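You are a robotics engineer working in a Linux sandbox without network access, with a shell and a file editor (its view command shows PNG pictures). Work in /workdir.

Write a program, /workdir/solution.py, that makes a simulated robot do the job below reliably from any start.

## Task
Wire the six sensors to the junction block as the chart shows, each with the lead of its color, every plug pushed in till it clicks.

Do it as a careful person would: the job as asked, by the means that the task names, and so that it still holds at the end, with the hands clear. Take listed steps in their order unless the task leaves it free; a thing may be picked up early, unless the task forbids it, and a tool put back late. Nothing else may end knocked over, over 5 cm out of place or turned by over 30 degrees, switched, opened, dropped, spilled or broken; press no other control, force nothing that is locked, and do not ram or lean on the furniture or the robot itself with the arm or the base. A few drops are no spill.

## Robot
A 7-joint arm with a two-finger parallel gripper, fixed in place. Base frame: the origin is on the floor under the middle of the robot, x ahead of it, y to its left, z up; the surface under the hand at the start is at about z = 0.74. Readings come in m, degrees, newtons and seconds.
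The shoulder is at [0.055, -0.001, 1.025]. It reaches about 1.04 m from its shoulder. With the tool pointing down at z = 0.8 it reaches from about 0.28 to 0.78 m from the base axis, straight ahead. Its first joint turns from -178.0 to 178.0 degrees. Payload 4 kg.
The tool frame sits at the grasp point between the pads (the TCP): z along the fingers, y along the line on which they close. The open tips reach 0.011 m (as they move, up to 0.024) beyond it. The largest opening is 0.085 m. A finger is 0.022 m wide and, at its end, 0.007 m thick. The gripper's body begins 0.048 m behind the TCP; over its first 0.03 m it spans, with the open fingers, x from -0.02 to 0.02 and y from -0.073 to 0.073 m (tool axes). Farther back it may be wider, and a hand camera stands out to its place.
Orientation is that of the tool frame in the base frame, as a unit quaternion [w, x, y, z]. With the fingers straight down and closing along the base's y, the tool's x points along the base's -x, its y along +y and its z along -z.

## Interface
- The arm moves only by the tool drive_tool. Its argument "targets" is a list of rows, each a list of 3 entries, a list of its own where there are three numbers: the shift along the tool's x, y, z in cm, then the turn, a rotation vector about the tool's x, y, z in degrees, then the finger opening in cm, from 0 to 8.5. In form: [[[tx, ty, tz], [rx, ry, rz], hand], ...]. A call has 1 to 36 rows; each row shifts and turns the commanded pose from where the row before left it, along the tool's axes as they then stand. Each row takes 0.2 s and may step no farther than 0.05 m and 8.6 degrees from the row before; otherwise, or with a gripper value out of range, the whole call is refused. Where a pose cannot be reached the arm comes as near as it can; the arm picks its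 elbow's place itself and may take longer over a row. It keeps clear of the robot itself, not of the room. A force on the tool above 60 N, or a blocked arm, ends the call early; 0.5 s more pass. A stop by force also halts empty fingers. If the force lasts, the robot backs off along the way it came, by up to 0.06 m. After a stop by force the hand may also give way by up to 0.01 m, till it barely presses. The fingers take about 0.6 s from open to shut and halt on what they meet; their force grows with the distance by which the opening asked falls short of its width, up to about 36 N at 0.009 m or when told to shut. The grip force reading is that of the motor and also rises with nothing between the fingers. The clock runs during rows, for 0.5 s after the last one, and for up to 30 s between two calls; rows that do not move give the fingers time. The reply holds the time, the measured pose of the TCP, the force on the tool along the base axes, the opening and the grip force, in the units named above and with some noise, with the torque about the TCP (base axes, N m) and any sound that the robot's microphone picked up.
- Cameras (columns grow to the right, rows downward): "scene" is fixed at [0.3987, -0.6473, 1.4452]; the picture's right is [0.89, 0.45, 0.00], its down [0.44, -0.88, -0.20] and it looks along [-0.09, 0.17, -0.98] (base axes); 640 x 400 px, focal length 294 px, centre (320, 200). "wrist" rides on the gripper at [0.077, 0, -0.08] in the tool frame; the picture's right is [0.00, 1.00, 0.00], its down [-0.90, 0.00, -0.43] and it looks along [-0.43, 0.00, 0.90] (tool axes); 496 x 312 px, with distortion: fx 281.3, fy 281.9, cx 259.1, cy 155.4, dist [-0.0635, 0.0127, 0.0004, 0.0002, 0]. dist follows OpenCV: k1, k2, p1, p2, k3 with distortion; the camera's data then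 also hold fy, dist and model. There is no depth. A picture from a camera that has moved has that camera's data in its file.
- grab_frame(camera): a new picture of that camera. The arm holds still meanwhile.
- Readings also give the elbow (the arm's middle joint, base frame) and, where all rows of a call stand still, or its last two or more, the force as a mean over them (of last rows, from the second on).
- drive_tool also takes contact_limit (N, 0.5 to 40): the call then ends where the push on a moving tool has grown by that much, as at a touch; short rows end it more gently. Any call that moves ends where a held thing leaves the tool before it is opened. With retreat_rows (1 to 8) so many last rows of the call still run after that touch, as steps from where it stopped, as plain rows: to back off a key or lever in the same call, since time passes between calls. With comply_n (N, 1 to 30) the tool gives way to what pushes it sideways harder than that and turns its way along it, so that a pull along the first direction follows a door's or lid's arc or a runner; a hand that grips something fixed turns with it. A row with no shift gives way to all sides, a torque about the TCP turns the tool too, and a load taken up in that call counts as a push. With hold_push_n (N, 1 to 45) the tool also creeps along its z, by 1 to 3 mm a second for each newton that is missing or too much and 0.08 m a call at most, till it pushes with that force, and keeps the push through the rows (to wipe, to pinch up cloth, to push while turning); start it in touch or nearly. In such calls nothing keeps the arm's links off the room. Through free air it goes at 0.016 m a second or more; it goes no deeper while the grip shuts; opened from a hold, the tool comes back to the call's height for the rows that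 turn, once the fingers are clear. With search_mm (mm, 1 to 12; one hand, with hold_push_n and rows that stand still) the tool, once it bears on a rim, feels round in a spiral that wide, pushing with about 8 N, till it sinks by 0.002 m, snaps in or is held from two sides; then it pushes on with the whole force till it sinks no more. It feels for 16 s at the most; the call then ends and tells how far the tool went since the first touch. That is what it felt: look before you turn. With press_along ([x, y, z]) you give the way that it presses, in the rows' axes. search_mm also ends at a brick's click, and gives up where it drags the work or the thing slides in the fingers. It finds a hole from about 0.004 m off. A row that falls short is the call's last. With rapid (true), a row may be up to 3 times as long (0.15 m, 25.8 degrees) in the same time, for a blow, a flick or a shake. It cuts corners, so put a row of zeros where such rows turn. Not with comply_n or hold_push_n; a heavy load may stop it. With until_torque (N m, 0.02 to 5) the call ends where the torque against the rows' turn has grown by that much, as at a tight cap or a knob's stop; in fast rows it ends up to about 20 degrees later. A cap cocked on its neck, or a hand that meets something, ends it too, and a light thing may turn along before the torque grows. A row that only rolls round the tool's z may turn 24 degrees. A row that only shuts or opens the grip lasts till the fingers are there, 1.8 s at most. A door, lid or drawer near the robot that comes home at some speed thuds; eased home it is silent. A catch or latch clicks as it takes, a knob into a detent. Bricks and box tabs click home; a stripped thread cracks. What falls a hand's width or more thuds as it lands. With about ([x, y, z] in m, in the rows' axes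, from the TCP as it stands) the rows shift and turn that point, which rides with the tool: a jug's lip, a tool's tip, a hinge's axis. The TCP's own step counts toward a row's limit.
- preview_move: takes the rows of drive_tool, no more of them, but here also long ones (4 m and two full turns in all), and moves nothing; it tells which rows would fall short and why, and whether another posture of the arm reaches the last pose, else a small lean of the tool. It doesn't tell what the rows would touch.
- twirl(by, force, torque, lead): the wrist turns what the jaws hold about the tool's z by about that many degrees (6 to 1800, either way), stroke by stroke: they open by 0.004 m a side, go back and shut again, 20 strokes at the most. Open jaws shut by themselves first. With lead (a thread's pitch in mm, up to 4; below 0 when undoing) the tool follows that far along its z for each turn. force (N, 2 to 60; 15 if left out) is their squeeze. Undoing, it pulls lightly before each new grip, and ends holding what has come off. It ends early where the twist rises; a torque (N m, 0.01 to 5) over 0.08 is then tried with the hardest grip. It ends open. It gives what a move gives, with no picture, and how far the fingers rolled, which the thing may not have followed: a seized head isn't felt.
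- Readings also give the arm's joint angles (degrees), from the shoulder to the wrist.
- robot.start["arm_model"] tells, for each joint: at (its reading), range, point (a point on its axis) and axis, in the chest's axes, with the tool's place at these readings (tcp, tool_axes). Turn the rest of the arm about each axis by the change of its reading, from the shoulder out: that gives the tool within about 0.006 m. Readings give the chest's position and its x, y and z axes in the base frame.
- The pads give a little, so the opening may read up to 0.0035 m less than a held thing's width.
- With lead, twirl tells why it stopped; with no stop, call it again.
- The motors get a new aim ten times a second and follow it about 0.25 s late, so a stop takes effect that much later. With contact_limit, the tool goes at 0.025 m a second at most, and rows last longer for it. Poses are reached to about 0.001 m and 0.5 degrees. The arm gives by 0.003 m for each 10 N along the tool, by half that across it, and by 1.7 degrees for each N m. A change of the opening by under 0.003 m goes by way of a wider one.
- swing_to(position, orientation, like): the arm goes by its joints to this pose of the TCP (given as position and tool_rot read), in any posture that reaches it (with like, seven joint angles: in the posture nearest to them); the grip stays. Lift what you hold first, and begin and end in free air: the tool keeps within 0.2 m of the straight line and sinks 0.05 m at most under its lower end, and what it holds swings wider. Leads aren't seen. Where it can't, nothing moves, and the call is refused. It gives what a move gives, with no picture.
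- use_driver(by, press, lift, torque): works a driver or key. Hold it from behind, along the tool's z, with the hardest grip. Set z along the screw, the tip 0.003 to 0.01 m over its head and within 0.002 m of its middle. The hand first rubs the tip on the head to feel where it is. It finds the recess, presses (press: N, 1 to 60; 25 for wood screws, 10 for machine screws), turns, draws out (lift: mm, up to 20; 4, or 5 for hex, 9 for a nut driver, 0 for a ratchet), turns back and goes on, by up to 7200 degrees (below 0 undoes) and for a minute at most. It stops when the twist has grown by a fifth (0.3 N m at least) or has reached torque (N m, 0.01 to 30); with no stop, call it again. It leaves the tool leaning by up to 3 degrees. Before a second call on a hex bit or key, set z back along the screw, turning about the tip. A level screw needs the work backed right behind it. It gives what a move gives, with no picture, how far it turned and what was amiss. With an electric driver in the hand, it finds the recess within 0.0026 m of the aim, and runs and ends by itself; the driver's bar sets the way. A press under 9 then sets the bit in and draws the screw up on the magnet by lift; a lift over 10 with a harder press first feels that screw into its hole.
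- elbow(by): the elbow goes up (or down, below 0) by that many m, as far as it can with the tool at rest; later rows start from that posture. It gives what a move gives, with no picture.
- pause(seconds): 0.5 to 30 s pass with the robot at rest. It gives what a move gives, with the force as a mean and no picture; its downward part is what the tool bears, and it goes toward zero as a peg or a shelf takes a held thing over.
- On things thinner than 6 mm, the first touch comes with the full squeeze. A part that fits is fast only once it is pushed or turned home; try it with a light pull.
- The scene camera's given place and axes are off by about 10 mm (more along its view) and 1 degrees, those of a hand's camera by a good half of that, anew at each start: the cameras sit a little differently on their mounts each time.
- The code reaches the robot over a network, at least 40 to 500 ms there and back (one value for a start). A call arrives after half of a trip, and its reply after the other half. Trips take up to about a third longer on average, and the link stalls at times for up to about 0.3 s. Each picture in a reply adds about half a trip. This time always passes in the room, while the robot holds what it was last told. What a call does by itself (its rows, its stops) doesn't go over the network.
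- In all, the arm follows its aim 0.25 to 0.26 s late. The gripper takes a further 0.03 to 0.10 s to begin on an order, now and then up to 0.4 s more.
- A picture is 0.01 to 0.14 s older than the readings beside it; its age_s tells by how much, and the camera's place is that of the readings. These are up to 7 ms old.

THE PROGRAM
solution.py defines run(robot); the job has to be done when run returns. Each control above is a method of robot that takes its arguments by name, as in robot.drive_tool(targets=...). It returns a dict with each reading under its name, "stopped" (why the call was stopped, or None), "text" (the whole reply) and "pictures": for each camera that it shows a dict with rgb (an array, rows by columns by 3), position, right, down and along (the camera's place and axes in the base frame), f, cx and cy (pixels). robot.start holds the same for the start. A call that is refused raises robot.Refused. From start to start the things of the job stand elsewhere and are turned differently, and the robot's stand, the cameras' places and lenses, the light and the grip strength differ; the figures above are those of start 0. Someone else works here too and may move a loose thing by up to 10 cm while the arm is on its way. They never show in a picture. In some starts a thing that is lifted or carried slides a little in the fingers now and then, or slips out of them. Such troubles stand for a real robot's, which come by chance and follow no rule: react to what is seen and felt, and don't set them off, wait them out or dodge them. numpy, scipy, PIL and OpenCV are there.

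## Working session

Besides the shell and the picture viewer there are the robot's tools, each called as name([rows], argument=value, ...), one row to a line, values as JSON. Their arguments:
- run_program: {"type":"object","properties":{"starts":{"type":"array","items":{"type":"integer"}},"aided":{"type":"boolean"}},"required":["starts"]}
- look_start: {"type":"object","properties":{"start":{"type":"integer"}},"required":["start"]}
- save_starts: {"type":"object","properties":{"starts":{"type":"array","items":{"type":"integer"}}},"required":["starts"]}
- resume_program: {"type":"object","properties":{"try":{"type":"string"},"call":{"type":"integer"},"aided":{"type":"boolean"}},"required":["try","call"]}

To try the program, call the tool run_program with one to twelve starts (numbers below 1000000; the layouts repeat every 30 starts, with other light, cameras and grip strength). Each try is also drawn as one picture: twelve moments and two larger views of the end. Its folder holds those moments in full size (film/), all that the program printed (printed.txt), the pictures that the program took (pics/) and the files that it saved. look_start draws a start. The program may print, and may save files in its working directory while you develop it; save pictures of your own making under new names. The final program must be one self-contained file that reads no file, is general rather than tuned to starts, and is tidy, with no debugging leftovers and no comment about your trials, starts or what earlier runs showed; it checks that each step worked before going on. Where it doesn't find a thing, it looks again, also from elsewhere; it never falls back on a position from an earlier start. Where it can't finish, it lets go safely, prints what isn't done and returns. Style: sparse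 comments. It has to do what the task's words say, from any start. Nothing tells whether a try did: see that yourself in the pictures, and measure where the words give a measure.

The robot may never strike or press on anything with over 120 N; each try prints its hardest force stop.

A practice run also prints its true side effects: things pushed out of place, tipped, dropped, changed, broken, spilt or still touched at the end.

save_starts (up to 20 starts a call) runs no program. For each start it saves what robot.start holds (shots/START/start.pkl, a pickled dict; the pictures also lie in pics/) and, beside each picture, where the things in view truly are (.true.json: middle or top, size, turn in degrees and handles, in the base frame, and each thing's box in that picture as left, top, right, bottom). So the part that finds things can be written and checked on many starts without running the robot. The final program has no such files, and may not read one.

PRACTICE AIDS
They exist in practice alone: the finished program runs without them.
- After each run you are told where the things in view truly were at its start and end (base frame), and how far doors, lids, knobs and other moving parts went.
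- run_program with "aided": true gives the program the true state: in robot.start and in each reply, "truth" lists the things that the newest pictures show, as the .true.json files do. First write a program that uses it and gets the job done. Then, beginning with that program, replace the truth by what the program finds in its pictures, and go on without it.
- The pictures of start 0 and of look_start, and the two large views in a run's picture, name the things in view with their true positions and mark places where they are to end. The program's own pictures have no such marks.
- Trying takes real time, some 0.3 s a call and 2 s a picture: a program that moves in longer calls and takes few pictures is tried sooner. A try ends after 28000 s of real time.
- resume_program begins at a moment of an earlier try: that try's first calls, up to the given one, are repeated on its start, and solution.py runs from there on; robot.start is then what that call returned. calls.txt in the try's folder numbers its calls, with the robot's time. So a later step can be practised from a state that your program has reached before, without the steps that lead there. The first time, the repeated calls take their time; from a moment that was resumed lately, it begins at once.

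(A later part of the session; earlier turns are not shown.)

```bash
cd /workdir; cat dev/p8_job.py
```

```text
# --------------------------------------------------------------------- job

TRIES = 10         # for each lead
SPAN = 0.34        # how far apart a lead's plugs may be put
HANGING = 0.55     # the height at which a lead hangs free
OVER_RAIL = 0.05   # and how much more it needs to clear the rail
NUDGE = 0.003      # how far a finger's back may push a loose plug aside
SIDES = {SENSORS: -1, BLOCK: 1}
STATIONS = {-1: [(-0.4, 0.15), (-0.4, -0.05)], 0: [(0, -0.03)], 1: [(0.4, -0.05), (0.4, 0.15)]}
EVERYWHERE = [*STATIONS[-1], *STATIONS[0], *STATIONS[1]]


class Job(Hand):
    def __init__(self, robot):
        super().__init__(robot)
        self.wiring = {}
        self.failures = dict.fromkeys(COLOURS, 0)
        self.missed = {colour: [] for colour in COLOURS}   # places where a plug could not be taken
        self.landed = {colour: [] for colour in COLOURS}   # and where a free end was set down

    # ---- getting to know the bench

    def find_rail(self):
        best = (0.0, None)
        for z, side in product((1.24, 1.3), (0, -40, 40, -75, 75)):
            if self.arm.swing(0.46 * heading(rad(side)) + z * UP, tool_axes(rad(side), rad(25))):
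                best = max(best, rail_in(self.look([])), key=lambda found: found[0])
            if best[0] > 0.62:
                break
        if best[0] < 0.5:
            raise Trouble("the sensors and the block are not in sight")
        return best[1]

    def view_chart(self, attempt=0):
        """Finds where the chart stands, and gives its lines if they can be read."""
        bench = self.bench
        u, distance = ((0, 0.45), (0.08, 0.38), (-0.08, 0.38), (0, 0.55))[attempt % 4]
        view = self.look_at(bench.place(u, 0.2, 0.13), distance, bench.yaw, (60, 50, 70), [])
        chart = view and chart_in(view, bench.origin, bench.yaw)
        if chart:
            bench.chart = chart
            return read_chart(view, chart)
        return None

    def measure_rows(self, attempt):
        rows, views = list(self.bench.rows.values()), []
        for k, row in enumerate(rows):
            view = self.look_at(row.centre, 0.24 + 0.02 * attempt, row.yaw)
            if view:
                views.append(view)
                yaws, lifts = row.yaw + rad(np.arange(-6, 7, 1.5)), np.linspace(-0.024, 0.024, 5)
                score, found = match_tops(view, [(row.kind, 0)], row.centre, yaws, lifts, (0.36, 0.2), 0.002)
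                rows[k] = found[0] if score > 0.6 else row
        for k, side in ((1, 1), (0, 1), (0, -1), (1, -1)):
            point = rows[k].sockets.mean(0)
            views.append(self.look_at(point, 0.2 + 0.01 * attempt, bearing(point) + side * rad(152 - 8 * attempt), (-15, -5, -25)))
        return survey([view for view in views if view], rows)

    def prepare(self):
        self.rise(TABLE_Z + 0.42)
        for attempt in range(4):
            self.bench = None
            self.bench = Bench(self.find_rail(), None)
            self.view_chart(attempt)
            measured = self.measure_rows(attempt)
            self.rise(TABLE_Z + 0.42)
            if measured:
                break
        else:
            raise Trouble("the sockets could not be measured")
        self.bench, self.mount = Bench(measured[0], self.bench.chart), measured[1]
        for attempt in range(8):
            self.wiring = self.view_chart(attempt) or {}
            if self.wiring:
                return
        raise Trouble("the chart could not be read")

    def unfinished(self):
        return [colour for colour in self.wiring if len(self.bench.ends_done(colour)) < 2]

    def scan(self, places, distance=0.42):
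        views = [self.look_at(self.bench.place(u, v), distance) for u, v in places]
        self.bench.record([view for view in views if view], self.unfinished())

    def side_of(self, point):
        return 1 if self.bench.local(point)[0] > 0 else -1

    # ---- planning

    def socket(self, colour, kind):
        row = self.bench.rows[kind]
        return row.sockets[self.wiring[colour][kind == BLOCK]], row.inward

    def offset(self, colour, kind):
        """How far the lead's socket in this row is from the middle of the rail."""
        return abs(self.bench.local(self.socket(colour, kind)[0])[0])

    def row_costs(self, plug):
        """A lead's free end stays clear of the rail if its first socket is an outer one, on the side to which it curls."""
        twins = [other.centre - plug.centre for other in self.bench.loose
                 if other.colour == plug.colour and 0.015 < np.linalg.norm(other.centre - plug.centre) < 0.3]
        curl = -np.sign(twins[0] @ plug.aside) if twins else 0
        return {kind: 70 * max(0.0, 0.15 - self.offset(plug.colour, kind)) + 1.75 * (1 - curl * side)
                + 1.0 * (side != self.side_of(plug.centre)) for kind, side in SIDES.items()}

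    def row_for(self, plug):
        done = self.bench.ends_done(plug.colour)
        return min((kind for kind in SIDES if kind not in done), key=self.row_costs(plug).get)

    def anchor(self, colour):
        """Where the cable leaves the lead's seated plug, if it has one."""
        done = self.bench.ends_done(colour)
        return self.bench.seated[colour, done[0]].at([-0.03, 0, 0]) if done else None

    def before(self, held, kind, gap, height=0.0):
        """The tool pose with the held plug's tip this far before its socket."""
        socket, inward = self.socket(held.colour, kind)
        return tool_for(held, socket - (PLUG_TIP + gap) * inward + height * UP, inward)

    def fits(self, held, kind, margin=0.004):
        home, hover = self.before(held, kind, SEATED - PLUG_TIP), self.before(held, kind, 0.03, 0.07)
        return held.axis[0] > 0.7 and self.room([home], 0.024)[0] > margin and self.reaches(*home) and self.reaches(*hover)

    def plan(self, plug, styles=STYLES):
        """The cheapest grasp of a plug, or None; it gets more wary with each miss at that place."""
        solids, others = self.obstacles(), [other.solid() for other in self.bench.loose if other is not plug]
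        misses = sum(np.linalg.norm(plug.centre - place) < 0.015 for place in self.missed[plug.colour])
        begun = bool(self.bench.ends_done(plug.colour))
        floor = TABLE_Z + (CABLE + 0.0005 if plug.crowded and misses else 0.0015)
        best = None
        for style in styles if misses < 3 - begun else ():
            if best and style[0] >= best.cost:
                break
            grasp = Grasp(plug, style, floor)
            room, spare = (self.room(grasp.sweep(), grasp.opening, things).min() - 0.002 * misses for things in (solids, others))
            if (room > 0.001 and spare > -NUDGE and grasp.depth < 0.027
                    and self.reaches(grasp.p, grasp.R) and self.reaches(grasp.above, grasp.R)):
                grasp.direct = self.fits(in_hand(plug, grasp.p, grasp.R), self.row_for(plug))
                grasp.cost += 200 * max(0.0, 0.006 - min(room, spare)) + 800 * max(0.0, 0.001 - spare)
                grasp.cost += 2 * (not grasp.direct) + 3 * (not self.in_sight(grasp)) + 2 * misses
                if (grasp.direct or not begun) and (not best or grasp.cost < best.cost):
                    best = grasp
        return best

    def landing(self, colour, kind):
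        """Where the free end can best come down while the other goes to this row, and how cramped it is there."""
        bench, side, first = self.bench, SIDES[kind], self.offset(colour, kind)
        clutter = bench.clutter(colour)
        options = []
        for u, v in product(np.arange(0.38, max(0.495 - 0.02 * self.failures[colour], 0.455), 0.01), np.arange(-0.06, 0.041, 0.01)):
            rest = min(u, first + 0.28)
            trail = [(u, v + 0.03), (u, v), (rest, v - 0.01), (0.8 * rest + 0.2 * first, v - 0.08)]
            cramped = bench.read(clutter, np.array([bench.place(side * a, b) for a, b in trail])).mean()
            tried = sum(max(0.0, 0.06 - np.linalg.norm(bench.place(side * u, v) - spot)) for spot in self.landed[colour])
            options.append((cramped + 0.25 * np.hypot(u - 0.41, v + 0.02) + 0.4 * (u - rest) + tried, side * u, v))
        cost, u, v = min(options)
        return bench.place(u, v), cost

    def urgency(self, colour):
        """Leads go first that lie where the wiring will run, or that could be pushed off the table."""
        u, v = self.bench.extent(colour).T
        return 4 * ramp(np.sum((abs(u) < 0.3) & (v < 0.06)), 50, 300) + 8 * self.bench.peril(colour)

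    def due(self):
        """The leads to work on now: a half-wired one, or else those whose plugs would not pin another lead under them."""
        colours = [colour for colour in self.unfinished() if self.failures[colour] < TRIES]
        extents = {colour: self.bench.extent(colour).T for colour in colours}

        def pins(colour, other):
            u, v = extents[other]
            return any(np.sum((v < 0) & (side * u > 0) & (side * u < self.offset(colour, kind) + 0.02)) > 25 for kind, side in SIDES.items())

        return ([colour for colour in colours if self.bench.ends_done(colour)]
                or [colour for colour in colours if not any(pins(colour, other) for other in colours if other != colour)] or colours)

    def choose(self, colours):
        """The grasp that promises least trouble, or None."""
        options = []
        for colour in colours:
            covered = self.bench.covered_by(colour, [other for other in self.unfinished() if other != colour])
            for plug in self.bench.loose:
                grasp = plug.colour == colour and self.plan(plug)
                if grasp:
                    cost = 0.4 * grasp.cost + 0.8 * plug.crowded + 4 * plug.covered + 9 * min(covered, 1.5) + 1.5 * self.failures[colour]
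                    if not self.bench.ends_done(colour):
                        kind = self.row_for(plug)
                        cost += 0.4 * self.row_costs(plug)[kind] + 25 * self.landing(colour, kind)[1] - self.urgency(colour)
                    options.append((cost, grasp))
        return min(options, key=lambda option: option[0])[1] if options else None

    # ---- moving leads

    def hang(self, foot, lean):
        """Lifts the held lead till it hangs free above a place, or beside it if the lead catches."""
        arm, bench = self.arm, self.bench
        u, v, _ = bench.local(foot)
        self.carry([(arm.position + 0.05 * UP, arm.axes)])
        for du, dv in ((0, 0), (0, -0.08), (0.08, -0.04), (-0.08, -0.04)):
            top = bench.place(u + du, v + dv, HANGING + OVER_RAIL * (abs(u + du) < 0.34))
            with suppress(Trouble):
                return self.carry([(bench.place(u + du, v + dv, 0.24), arm.axes), (top, tool_axes(bearing(top), lean / 2 + rad(35)))])
            if not self.holds():
                break
        raise Trouble("the lead caught or slipped")

    def lay(self, kind, lean):
        """Sets the hanging lead's free end on the table and draws the rest toward the robot; gives that place."""
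        bench, side = self.bench, SIDES[kind]
        spot, _ = self.landing(self.held.colour, kind)
        self.landed[self.held.colour].append(spot)
        (u, v, _), (here, _, _) = bench.local(np.array([spot, self.arm.position])) * [side, 1, 1]

        def pose(u, v, height, yaw=25, tilt=lean / 2 + rad(30)):
            return bench.place(side * u, v, height), tool_axes(bench.yaw + side * rad(yaw), tilt)

        if here < 0.34:
            self.carry([pose(max(here, -0.36), 0, HANGING + OVER_RAIL)], guarded=False)
            self.carry([pose(way, 0, HANGING + OVER_RAIL) for way in (0, 0.37) if way > here], guarded=False)
        self.carry([pose(u, v + 0.035, HANGING)], guarded=False)
        self.carry([pose(u, v + 0.035, 0.48), pose(u - 0.085, v - 0.07, 0.32),
                    pose(self.offset(self.held.colour, kind) + 0.02, -0.11, 0.18, 12, lean)], guarded=False)
        return spot

    def cross_over(self, anchor):
        """Brings the held end of a half-wired lead above its other end."""
        arm, bench = self.arm, self.bench
        u, v, _ = bench.local(arm.position)
        R = tool_axes(bench.yaw, np.arcsin(np.clip(arm.axes[2, 0], 0, 0.6)))
        first = bench.local(anchor)[0]
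        self.carry([(arm.position + 0.06 * UP, arm.axes),
                    (bench.place(0.75 * u + 0.25 * first, -0.1 if v < 0.03 else 0.6 * v, 0.18), arm.axes),
                    (bench.place(first, -0.1, 0.22), R)])

    def resting_places(self, former):
        """Clear spots nearby and headings for the held plug, the best first; if it had a former line, well beside that."""
        arm, bench, anchor = self.arm, self.bench, self.anchor(self.held.colour)
        points, cost = bench.spots(self.held.colour)
        way = np.linalg.norm((points - arm.position - arm.axes @ self.held.centre)[:, :2], axis=1)
        cost += 0.4 * way + 2 * np.maximum(np.linalg.norm(points[:, :2], axis=1) - 0.74, 0)
        if former:
            cost += 2 * np.maximum(0.1 - abs((points - former.centre) @ former.aside), 0)
        if anchor is None:
            u, v, _ = bench.local(points).T
            cost += np.maximum(0.08 - v, 0) + np.maximum(abs(u) - 0.42, 0)
        else:
            cost += 10 * (np.linalg.norm(points - anchor, axis=1) > SPAN)
        facing = bearing(arm.axes @ self.held.axis)
        options = [(cost[k] + 0.02 * abs(wrap(yaw - facing)) + 0.1 * (anchor is None and not bench.open_ahead(points[k], yaw)), k, yaw)
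                   for k in np.argsort(cost)[:120:2] for yaw in bearing(points[k]) + rad(np.array([0, 30, -30, 60, -60]))]
        return [(points[k], yaw) for _, k, yaw in sorted(options)]

    def set_down(self, former=None):
        """Lays the held plug where it can be taken again; gives that spot."""
        arm = self.arm
        for spot, yaw in self.resting_places(former):
            p, R = tool_for(self.held, spot + (PLUG_HALF + 0.001) * UP, heading(yaw))
            for level in (p[2] + 0.05, p[2] + 0.16) if self.free(p, R) and self.reaches(p + 0.1 * UP, R) else ():
                stops = [(arm.position + max(0.0, level - arm.position[2]) * UP, arm.axes), (p + (level - p[2]) * UP, R)]
                if self.room(route(stops), arm.width).min() > 0.01:
                    self.carry(stops + [(p + 0.02 * UP, R)])
                    arm.shift(p - arm.position, step=0.004, contact_limit=4)
                    self.release()
                    return spot
        raise Trouble("no place to lay the plug")

    def necks(self, colour):
        """Grips right behind one of two plugs that touch, with a finger between their cables."""
        for plug, twin in permutations(self.bench.plugs(colour), 2):
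            if np.linalg.norm(twin.centre - plug.centre) < 0.03 and plug.axis @ twin.axis > 0.8:
                line = Plug(colour, plug.centre, plug.axis + twin.axis)
                ahead, gap = np.array([line.axis, line.aside]) @ (twin.centre - plug.centre)
                if ahead > -0.008:
                    yield line.at([-0.037, np.sign(gap) * min(0.0, abs(gap) / 2 - 0.0107), -PLUG_HALF]), line.axis, PINCH
< truncated lines 276-285 >
...=1) - 0.88, 0)
        for k in np.argsort(cost)[::9]:
            around = points[np.linalg.norm(points - points[k], axis=1) < 0.012]
            middle = around.mean(0)
            spread, axes = np.linalg.eigh(np.cov((around - middle)[:, :2].T, bias=True))
            along = heading(bearing(axes[:, 1]))
            for opening in (ASTRIDE, PINCH) if spread[0] < 0.0025 ** 2 and spread[1] > 0.006 ** 2 else ():
                steps = product((-0.011, 0, 0.011), np.outer((-1, 1), np.linspace(0.008, opening * 0.6 + 0.008, 6)).ravel())
                if bench.read(bench.layers["table"], middle + np.array(list(steps)) @ [along, np.cross(UP, along)]).min() > 0.3:
                    yield middle, along, opening

    def hold_for(self, colour):
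        """Tool pose and opening to grip a loose lead by its cable."""
        for middle, along, opening in chain(self.necks(colour), self.stretches(colour)):
            outward = along * np.sign(along @ middle)
            if all(np.linalg.norm((middle - place)[:2]) > 0.008 for place in self.missed[colour]):
                for tilt, way in product(rad(np.array([0, 15, 30, 40])), (1, -1)):
                    R = tool_axes(bearing(way * outward), way * tilt)
                    p = middle + (0.001 + 0.011 * np.sin(tilt)) * UP - FINGER_TIP * R[:, 2]
                    if all(self.room([(at, R)], opening)[0] > 0.004 and self.reaches(at, R) for at in (p, p - 0.07 * R[:, 2])):
                        return p, R, opening
        raise Trouble("the lead offers no hold")

    def draw_near(self, colour):
        """Lifts a loose lead by its cable and lays it on a clear strip, its plugs away from the robot and the table's side."""
        arm, bench = self.arm, self.bench
        side, clutter = self.side_of(arm.position), bench.clutter(colour)
        strips = [np.linspace(bench.place(side * (u - 0.07), 0.2), bench.place(side * u, -0.1), 9) for u in np.arange(0.44, 0.53, 0.02)]
        strip = min(strips, key=lambda strip: bench.read(clutter, strip).mean() + 0.1 * abs(side * bench.local(strip[0])[0] - 0.4))
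        R = tool_axes(bench.yaw + side * rad(85))
        self.carry([(arm.position + 0.05 * UP, arm.axes), (arm.position + 0.44 * UP, arm.axes)])
        self.carry([(strip[1] + 0.44 * UP, R), (strip[1] + 0.33 * UP, R)], guarded=False)
        self.carry([(strip[-3] + 0.13 * UP, R), (strip[-1] + 0.03 * UP, R)])
        self.release()
        return strip[2]

    def lay_out(self, colour):
        """Moves a loose lead by its cable so that a plug comes free; gives the place to look for it."""
        arm, bench = self.arm, self.bench
        for _ in range(2):
            place = self.hold_for(colour)[0]
            head = min(bench.heads(colour), key=lambda head: np.linalg.norm(head - place), default=place)
            self.scan([bench.local((place + head) / 2 if np.linalg.norm(head - place) < 0.15 else place)[:2]], 0.24)
            p, R, arm.opening = self.hold_for(colour)
            if np.linalg.norm(p - place) < 0.04:
                break
        self.missed[colour].append(p + FINGER_TIP * R[:, 2])
        pose = self.close_on(p, R, -R[:, 2], (0.001, 0.009))
        way = min(((head - p - FINGER_TIP * R[:, 2]) * [1, 1, 0] for head in bench.heads(colour)), key=np.linalg.norm, default=UP)
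        bench.forget(colour)
        self.missed[colour] = []
        if np.linalg.norm(way) > 0.15:
            return self.draw_near(colour)
        former = Plug(colour, [*(p + FINGER_TIP * R[:, 2] + way)[:2], TABLE_Z + PLUG_HALF], way)
        self.held = in_hand(former, *pose)
        return self.set_down(former)

    # ---- picking up

    def pick_up(self, grasp):
        """Looks at the plug again and takes it; gives the grasp used."""
        colour, place = grasp.plug.colour, grasp.plug.centre
        if self.bench.chart.solid().distance(grasp.p) < 0.12:
            self.view_chart()
        try:
            for _ in range(3):
                expected, plug = grasp.plug, self.sight(grasp)
                grasp = self.plan(plug, [grasp.style]) or self.plan(plug)
                if not grasp:
                    break
                if np.linalg.norm(plug.centre - expected.centre) < 0.02:
                    self.take(grasp)
                    return grasp
            self.missed[colour] += [place] * 2 * (grasp is None)
            raise Trouble("the plug is hemmed in")
        except Trouble:
            self.missed[colour].append(place)
            raise

    def chase(self, grasp):
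        """Comes down on a plug that may be creeping, looking at each step, and takes it; gives the grasp used."""
        ahead = 0.025 * grasp.plug.axis
        for height in (0.09, 0.03, 0.03, 0.03):
            expected, plug = grasp.plug, self.glance(grasp, ahead, height)
            way = plug.centre - expected.centre
            drift = way / (plug.time - expected.time) * (np.linalg.norm(way) > 0.003)
            grasp, ahead = self.plan(plug, [grasp.style]) or self.plan(plug), 3 * drift
            if not grasp:
                break
            off, askew = self.arm.miss(grasp.p - 0.03 * grasp.R[:, 2], grasp.R)
            if not drift.any() or off < 0.018 and askew < 20:
                self.take(grasp, drift * self.free(grasp.p + CLOSING * drift, grasp.R, 0.0))
                return grasp
        raise Trouble("the plug got away")

    def catch(self, colour, place):
        """Takes a plug of a lead that was just moved, before it can creep far; gives the grasp used, or None."""
        for _ in range(3):
            self.scan([self.bench.local(place)[:2]], 0.3)
            grasps = [self.plan(plug) for plug in self.bench.loose if plug.colour == colour]
            grasp = min(filter(None, grasps), key=lambda grasp: grasp.cost + 1.5 * grasp.plug.crowded, default=None)
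            if not grasp:
                break
            with suppress(Trouble):
                return self.chase(grasp)
            place = self.arm.position + self.arm.axes @ [0, 0, 0.08]
            self.missed[colour].append(grasp.plug.centre)
        return None

    # ---- plugging in

    def line_up(self, kind):
        """Brings the held plug before its socket, looking till it is found where it is thought to be."""
        for _ in range(3):
            tip = self.held.at([PLUG_TIP, 0, 0])
            self.carry([self.before(self.held, kind, 0.025, 0.02)])
            self.refit_held()
            if not self.fits(self.held, kind, -0.002):
                raise Trouble("the plug has turned in the fingers")
            if np.linalg.norm(self.held.at([PLUG_TIP, 0, 0]) - tip) < 0.003:
                break
        self.carry([self.before(self.held, kind, 0.012)])
        self.arm.settle(*self.before(self.held, kind, 0.004))

    def push_home(self, kind):
        arm = self.arm
        inward = self.bench.rows[kind].inward
        home, _ = self.before(self.held, kind, SEATED - PLUG_TIP)
        along = (arm.axes.T @ inward).tolist()
        arm.sounds.clear()
        arm.drive([], rest=3, hold_push_n=24, search_mm=6, press_along=along)
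        if not arm.clicked() and (home - arm.position) @ inward < 0.008:
            arm.drive([], rest=8, hold_push_n=30, press_along=along)
        arm.drive([], rest=2)

    def stays(self, kind):
        """Whether the held plug holds in its socket against a light pull."""
        arm, inward, pushed = self.arm, self.bench.rows[kind].inward, self.arm.position
        if self.holds():
            arm.shift(-0.01 * inward, step=0.0007, contact_limit=5 + max(0.0, -arm.force @ inward))
        return self.holds() and (pushed - arm.position) @ inward < 0.003

    def seat(self, kind, regripped=False):
        """Pushes the held plug in and lets go if it stays; one that stays without a click is pushed once more."""
        colour = self.held.colour
        socket, inward = self.socket(colour, kind)
        self.push_home(kind)
        if not self.stays(kind):
            self.arm.shift(-0.025 * inward, step=0.003, contact_limit=20)
            return False
        self.bench.seated[colour, kind] = Plug(colour, socket - SEATED * inward, inward)
        self.release()
        return self.arm.clicked() or regripped or self.reseat(colour, kind)

    def take_seated(self, colour, kind):
        plug = self.bench.seated[colour, kind]
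        try:
            self.take(Grasp(plug.moved(along=-0.001), STYLES[0], TABLE_Z))
        except Empty:
            del self.bench.seated[colour, kind]
            raise
        del self.bench.seated[colour, kind]
        self.held = self.held.moved(along=0.001)

    def reseat(self, colour, kind):
        """Takes a fresh, square hold of a plug in its socket and pushes again."""
        self.take_seated(colour, kind)
        return self.seat(kind, regripped=True)

    def plug_in(self, kind):
        self.carry([self.before(self.held, kind, 0.05, 0.13), self.before(self.held, kind, 0.03, 0.07)])
        for _ in range(3):
            self.line_up(kind)
            if self.seat(kind):
                return
        raise Trouble("the plug did not go in")

    def wire(self, grasp):
        """Seats the plug that was just taken, or lays it where it can be taken better."""
        bench, colour = self.bench, grasp.plug.colour
        self.back_off(grasp.plug)
        side, kind, anchor = self.side_of(grasp.plug.centre), self.row_for(grasp.plug), self.anchor(colour)
        bench.forget(colour)
        places = STATIONS[side]
        if not grasp.direct:
            return self.scan([bench.local(self.set_down(grasp.plug))[:2], *places])
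        if anchor is None:
            self.hang(grasp.plug.at([-0.06, 0, 0]), grasp.style[2])
            places = (SIDES[kind] != side) * places + [bench.local(self.lay(kind, grasp.style[2]))[:2]]
        else:
            self.cross_over(anchor)
        self.plug_in(kind)
        self.scan(places)

    def start_over(self, colour):
        """Pulls a half-wired lead out again and lays its free end anew, every other time by way of the other row."""
        bench, kind = self.bench, self.bench.ends_done(colour)[0]
        self.take_seated(colour, kind)
        self.arm.shift(-0.03 * bench.rows[kind].inward, step=0.002, contact_limit=20)
        bench.forget(colour)
        self.missed[colour] = []
        try:
            self.hang(bench.place(SIDES[kind] * 0.3, -0.14), 0.0)
            if len(self.landed[colour]) % 2 == 0:
                kind = BLOCK if kind == SENSORS else SENSORS
            spot = self.lay(kind, 0.0)
        finally:
            if self.holds():
                self.plug_in(kind)
        self.scan([bench.local(spot)[:2]])

    def let_go(self):
        """Leaves whatever is held on the table and lifts the hand."""
        arm = self.arm
        if self.holds():
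            with suppress(Trouble):
                self.set_down()
        if arm.opening == 0:
            if arm.width > 0.001:
                if arm.position[2] > TABLE_Z + 0.3 and not (self.held and self.bench.ends_done(self.held.colour)):
                    arm.move(self.bench.place(0.43 * self.side_of(arm.position), 0.05, 0.3), step=0.01, contact_limit=15)
                arm.shift((TABLE_Z + 0.03 - arm.position[2]) * UP, step=0.005, contact_limit=15)
            self.release()
        self.rise(TABLE_Z + 0.2)

    def search(self, colour):
        """Looks again, closer and wherever the lead shows, till a plug of it can be grasped."""
        bench, done = self.bench, self.bench.ends_done(colour)
        if done:
            side = SIDES[done[0]]
            for places, distance in (([(side * 0.36, -0.02)], 0.3), (STATIONS[side], 0.42), ([(side * 0.22, -0.08)], 0.26),
                                     ([(side * 0.08, -0.07)], 0.3)):
                self.scan(places, distance)
                grasp = self.choose([colour])
                if grasp:
                    break
            return grasp
        self.scan(EVERYWHERE)
        places = [*product((-0.5, -0.3, -0.1, 0.1, 0.3, 0.5), (-0.1, 0.1)), *product((-0.5, -0.3, 0.3, 0.5), (0.3,))]
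        shown = bench.extent(colour)
        for place in places:
            grasp = self.choose([colour])
            if grasp:
                return grasp
            if not len(shown) or np.linalg.norm(shown - place, axis=1).min() < 0.12:
                self.scan([place], 0.3)
        return self.choose([colour])

    def advance(self):
        """Does the next step; tells whether any was left."""
        colours = self.due()
        if not colours:
            return False
        grasp = self.choose(colours)
        colour = grasp.plug.colour if grasp else min(colours, key=self.failures.get)
        try:
            grasp = grasp or self.search(colour)
            self.failures[colour] += not (grasp and grasp.direct)
            if grasp:
                self.wire(self.pick_up(grasp))
            elif self.bench.ends_done(colour):
                self.start_over(colour)
            else:
                grasp = self.catch(colour, self.lay_out(colour))
                if grasp:
                    self.wire(grasp)
        except Trouble:
            self.failures[colour] += 1
            self.let_go()
            self.scan(EVERYWHERE)
        return True

    # ---- checking

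    def doubtful(self):
        """The seated plugs that don't look it from either of two views."""
        bench, doubts = self.bench, []
        for kind, row in bench.rows.items():
            plugs = {key: plug for key, plug in bench.seated.items() if key[1] == kind}
            for distance, skew in ((0.22, 0), (0.27, 0.5)):
                view = plugs and self.look_at(row.sockets.mean(0) - SEATED * row.inward, distance, row.yaw + skew, solids=bench.fixtures())
                for key, plug in list(plugs.items()) if view else []:
                    seen = fit_plug(plug, [view], dict(along=0.002, aside=0.001, yaw=0.03))
                    if seen.body > 0.55 and np.linalg.norm(seen.centre - plug.centre) < 0.002:
                        del plugs[key]
            doubts += plugs
        return doubts

    def work(self):
        self.prepare()
        for _ in range(3):
            self.scan(EVERYWHERE)
            while self.advance():
                pass
            for colour, kind in self.doubtful():
                try:
                    self.reseat(colour, kind) or self.plug_in(kind)
                except Trouble:
                    self.let_go()
            if all(self.failures[colour] >= TRIES for colour in self.unfinished()):
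                break


def run(robot):
    job = Job(robot)
    try:
        job.work()
    except (Trouble, robot.Refused) as trouble:
        print("Stopped:", trouble)
    job.let_go()
    job.rise()
    left = job.unfinished() if job.wiring else COLOURS
    print("Not wired: the " + ", ".join(left) + " lead" if left else "All six sensors are wired.")
```

```bash
cd /workdir; cat dev/p7_hand.py
```

```text
# -------------------------------------------------------------------- hand

ASTRIDE = 0.026     # opening on the way to a plug
PINCH = 0.014       # and to a cable with little room
HELD_AT = 0.0185    # a plug's axis beyond the TCP
CABLE = 0.006
CLOSING = 3.4       # seconds from a last look at a creeping plug to the grip
ALOFT = TABLE_Z + 0.33
STYLES = sorted((abs(tilt) / 30 + (tilt < 0) / 2 + abs(roll) / 9 + (opening < ASTRIDE) / 2 + (flip < 0),
                 flip, rad(tilt), rad(roll), opening)
                for flip, tilt, roll, opening in product((1, -1), range(-30, 41, 10), (0, -9, 9, -16, 16), (ASTRIDE, 0.021)))


class Grasp:
    """The open hand astride a plug, its tips no lower than floor."""

    def __init__(self, plug, style, floor):
        self.plug, self.style = plug, style
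        self.cost, flip, tilt, roll, self.opening = style
        x, z = flip * plug.axis, -plug.above
        self.R = R = np.column_stack([x, np.cross(z, x), z]) @ turn([roll, 0, 0]) @ turn([0, tilt, 0])
        self.up = unit(UP - R[2, 1] * R[:, 1])
        p = plug.centre - HELD_AT * R[:, 2]
        lowest = min((p + finger(self.opening, side)[0] @ R.T)[:, 2].min() for side in (-1, 1))
        self.p = p + self.up * max(0.0, floor - lowest) / self.up[2]
        self.above = self.p - 0.09 * R[:, 2]
        self.depth = (plug.centre - self.p) @ R[:, 2]
        self.direct = False

    def sweep(self):
        ways = [-s * self.R[:, 2] for s in (0, 0.015, 0.03, 0.05, 0.09)] + [s * self.up for s in (0.02, 0.05, 0.1)]
        return [(self.p + way, self.R) for way in ways]


def in_hand(plug, p, R):
    """The plug in the tool's axes once the pads have squared it up."""
    return Plug(plug.colour, (plug.centre - p) @ R * [1, 0, 1], plug.axis @ R * [1, 0, 1], -UP)


def tool_for(held, centre, axis):
    """The tool pose that puts the held plug there, level."""
    goal = Plug(held.colour, centre, axis)
    R = np.column_stack([goal.axis, goal.aside, goal.above]) @ np.array([held.axis, held.aside, held.above])
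    return centre - R @ held.centre, R


class Hand:
    """Moves about the bench, looks, and takes and lays down plugs."""

    def __init__(self, robot):
        self.robot, self.arm = robot, Arm(robot)
        self.kinematics = self.arm.kinematics
        self.mount = np.zeros(6)
        self.bench = None
        self.held = None

    def obstacles(self):
        return self.bench.solids() if self.bench else []

    def room(self, poses, opening, solids=None):
        """For each pose, how far the hand is from the solids."""
        middles, radii = hand_balls(opening)
        points = np.array([p + middles @ R.T for p, R in poses])
        gaps = [(solid.distance(points) - radii).min(1) for solid in (self.obstacles() if solids is None else solids)]
        return np.min(gaps + [np.ones(len(poses))], 0)

    def reaches(self, p, R):
        q = self.kinematics.solve(p, R)
        return q is not None and all(solid.distance(self.kinematics.forearm(q)).min() > 0.065 for solid in self.obstacles())

    def free(self, p, R, margin=0.015):
        return self.room([(p, R)], self.arm.opening)[0] > margin and self.reaches(p, R)

    def in_sight(self, grasp):
        """Whether the camera sees the plug from above the grasp."""
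        line = np.linspace(grasp.plug.at([0.022, 0, PLUG_HALF]), grasp.above + grasp.R @ CAMERA_IN_TOOL, 30)
        return all(solid.distance(line).min() > 0.004 for solid in self.obstacles())

    def way_to(self, p, R):
        """Poses that lead to a pose, over whatever stands between."""
        near, opening = self.kinematics.near, max(self.arm.opening, self.arm.width)
        ends = [(self.arm.position, self.arm.axes), (p, R)]
        needed = min(0.03, *self.room(ends, opening)) - 0.003
        lowest = TABLE_Z + (0.18 if np.linalg.norm((p - ends[0][0])[:2]) > 0.13 else 0.09)
        for level in np.arange(lowest, TABLE_Z + 0.46, 0.06):
            raised = [near(q + (level - q[2]) * UP, axes) for q, axes in ends if q[2] < level]
            poses = route([ends[0], *raised, ends[1]])
            if self.room(poses, opening).min() >= needed:
                return [near(*pose) for pose in poses[:-1]] + [(p, R)]
        raise Trouble("no free way")

    def swing_over(self, p, R):
        """Goes by the joints, which also sets the elbow right, if that way is free."""
        q = self.kinematics.solve(p, R)
        if q is None:
            return False
        poses = [self.kinematics.forward(between)[:2] for between in np.linspace(self.arm.joints, q, 16)]
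        return self.room(poses, 0.085).min() > 0.03 and min(at[2] for at, _ in poses) > TABLE_Z + 0.2 and self.arm.swing(p, R)

    def travel(self, p, R):
        arm, kinematics = self.arm, self.kinematics
        if not kinematics.stable(arm.joints) or not kinematics.stable(kinematics.solve(p, R)) and p[2] > ALOFT - 0.06:
            self.rise(ALOFT - 0.05)
            over = (p, R) if p[2] > ALOFT - 0.06 else kinematics.near(p + (ALOFT - 0.05 - p[2]) * UP, R)
            if self.swing_over(*over) and arm.miss(p, R)[0] < 0.005:
                return
        if not arm.follow(self.way_to(p, R)) or arm.miss(p, R)[0] > 0.01:
            raise Trouble("the arm did not get there")

    def rise(self, level=ALOFT):
        arm = self.arm
        if arm.position[2] < level - 0.01:
            poses = route([(arm.position, arm.axes), (arm.position + (level - arm.position[2]) * UP, arm.axes)])
            arm.follow([self.kinematics.near(*pose) for pose in poses])

    def carry(self, stops, guarded=True):
        """Takes what is held through the stops; if guarded, slowly and halting at a pull."""
        arm, near = self.arm, self.kinematics.near
        poses = [near(*pose) for pose in route([(arm.position, arm.axes)] + [near(*stop) for stop in stops])]
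        if not (arm.follow(poses, step=0.02, swivel=5.0, contact_limit=6) if guarded else arm.glide(poses, 0.014)):
            raise Trouble("the lead caught or slipped")

    def look(self, solids=None):
        self.arm.drive([], rest=1 if abs(self.arm.width - self.arm.opening) < 0.005 or self.held else 3)
        view = View(self.robot.grab_frame(camera="wrist")["pictures"]["wrist"], self.arm, self.mount)
        view.sort_colours(self.obstacles() if solids is None else solids)
        return view

    def look_at(self, point, distance, yaw=None, tilts=(25, 35, 15, 45, 55), solids=None):
        self.arm.opening = 0.085
        for farther, tilt in product((0, 0.08, 0.16), tilts):
            pose = pose_to_see(point, bearing(point) if yaw is None else yaw, rad(tilt), distance + farther)
            if self.free(*pose):
                try:
                    self.travel(*pose)
                    return self.look(solids)
                except Trouble:
                    self.rise()
        return None

    def spot(self, expected, stand, R):
        """A view from a stand, the plug in it that is most like the expected one, and the others of its colour."""
        self.travel(stand, R)
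        view = self.look()
        seen = plugs_in(view, expected.colour, expected.centre, 0.18, expected.centre[2])
        plug = min((plug for plug in seen if plug.axis @ expected.axis > 0.8), default=None,
                   key=lambda plug: np.linalg.norm((plug.centre - expected.centre) @ np.column_stack([expected.axis, 2 * expected.aside])))
        return view, plug, [other for other in seen if other is not plug]

    def sight(self, grasp):
        """The plug as two close views show it, the second from straight above the grasp."""
        expected, R = grasp.plug, grasp.R
        self.arm.opening = grasp.opening
        aside = unit(R[:, 1] * [1, 1, 0])
        shifts = [s * aside + h * UP for s, h in product((0.1, -0.1), (0.03, 0.08))] + [0.05 * UP - 0.07 * R[:, 0], 0.1 * UP]
        stand = next((grasp.above + shift for shift in shifts if self.free(grasp.above + shift, R)), grasp.above)
        before, first, _ = self.spot(expected, stand, R)
        view, plug, others = self.spot(expected, grasp.above, R)
        self.bench.loose = [other for other in self.bench.loose if other is not expected]
        if plug is None:
            raise Trouble("the plug is not where it was")
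        plug = first and locate(first, plug, [before, view]) or plug
        self.bench.note([plug.inspect(view)] + others)
        return plug

    def glance(self, grasp, ahead, height):
        """The plug as one view shows it, taken from where it is heading."""
        self.arm.opening = grasp.opening
        stands = (grasp.p + share * ahead - height * grasp.R[:, 2] for share in (1, 0.5, 0))
        stand = next((stand for stand in stands if self.free(stand, grasp.R, 0.002)), grasp.above)
        view, plug, others = self.spot(grasp.plug, stand, grasp.R)
        self.bench.forget(grasp.plug.colour)
        if plug is None:
            raise Trouble("the plug is not where it was")
        self.bench.note([plug.inspect(view)] + others)
        return plug

    def close_on(self, p, R, way, widths, drift=0.0):
        """Comes down against `way` onto a pose and grips a thing of such a width, which may drift; gives the pose it gripped in."""
        arm = self.arm
        opening, begun = arm.opening, arm.time
        if not np.any(drift):
            if arm.miss(p + 0.09 * way, R)[0] > 0.015:
                self.travel(p + 0.07 * way, R)
            arm.settle(p + 0.03 * way, R, 0.001)
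        if arm.move(p + CLOSING * drift, R if np.any(drift) else None, step=0.004, contact_limit=6):
            arm.settle(p, R, 0.0, tries=not np.any(drift))
        elif (arm.position - p - CLOSING * drift) @ way < CABLE + 0.001:
            arm.shift(0.0015 * way)
        else:
            arm.shift(0.08 * way)
            raise Trouble("something is in the fingers' way")
        for _ in range(2):
            pose = arm.position - (arm.time + 0.5 - begun) * drift, arm.axes
            arm.grip(0.0)
            if widths[0] < arm.width < widths[1]:
                return pose
            too_wide = arm.width > widths[0]
            arm.grip(opening)
            if not too_wide:
                break
            arm.shift(0.005 * way)   # above a cable that lies alongside
        arm.shift(0.08 * way)
        raise Trouble("the fingers caught too much") if too_wide else Empty("the fingers missed")

    def take(self, grasp, drift=0.0):
        solids = self.obstacles() + [plug.solid() for plug in self.bench.loose if plug is not grasp.plug]
        wider = (opening for opening in (0.05, 0.04, 0.033) if np.any(drift) and self.room(grasp.sweep(), opening, solids).min() > 0.005)
        self.arm.opening = next(wider, grasp.opening)
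        widest = 0.0175 if grasp.plug.crowded else 0.0225   # it may stand on an edge
        self.held = in_hand(grasp.plug, *self.close_on(grasp.p, grasp.R, -grasp.R[:, 2], (0.012, widest), drift))

    def back_off(self, plug):
        """Draws a plug that was just taken out from under whatever its tip lay at."""
        over_tip = plug.at([PLUG_TIP, 0, 0.025])
        solid = min(self.bench.fixtures(), key=lambda solid: solid.distance(over_tip))
        if solid.distance(over_tip) < 0.006:
            self.carry([(self.arm.position + 0.016 * solid.outward(over_tip) + 0.002 * UP, self.arm.axes)])

    def holds(self):
        return self.held is not None and self.arm.width > 0.011

    def release(self, opening=0.024):
        self.held = None
        self.arm.grip(opening)
        self.rise(self.arm.position[2] + 0.1)

    def refit_held(self):
        """Looks at the plug in the fingers, in case it has slid."""
        arm, colour = self.arm, self.held.colour
        view = self.look(self.bench.fixtures())
        view.clear[colour] *= colour != "white"   # its body lies in the hand's shadow
        view.maps[colour] = ramp(view.maps[colour], 0.05, 0.4) * view.clear[colour]
        expected = self.held.carried(arm.position, arm.axes)
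        steps = dict(along=0.002, aside=0.001, above=0.001, yaw=0.03, pitch=0.08)
        leeway = dict(along=0.004, aside=0.001, above=0.001, yaw=0.02, pitch=0.05)
        for along in (0, -0.008, 0.008):
            plug = fit_plug(expected.moved(along=along), [view], steps, leeway)
            if plug.nose > 0.6:
                break
        if not self.holds() or plug.nose < 0.6:
            raise Trouble("the plug does not sit well in the fingers")
        local = plug.carried(-arm.position @ arm.axes, arm.axes.T)
        self.held = Plug(plug.colour, local.centre, local.axis, -UP)
```

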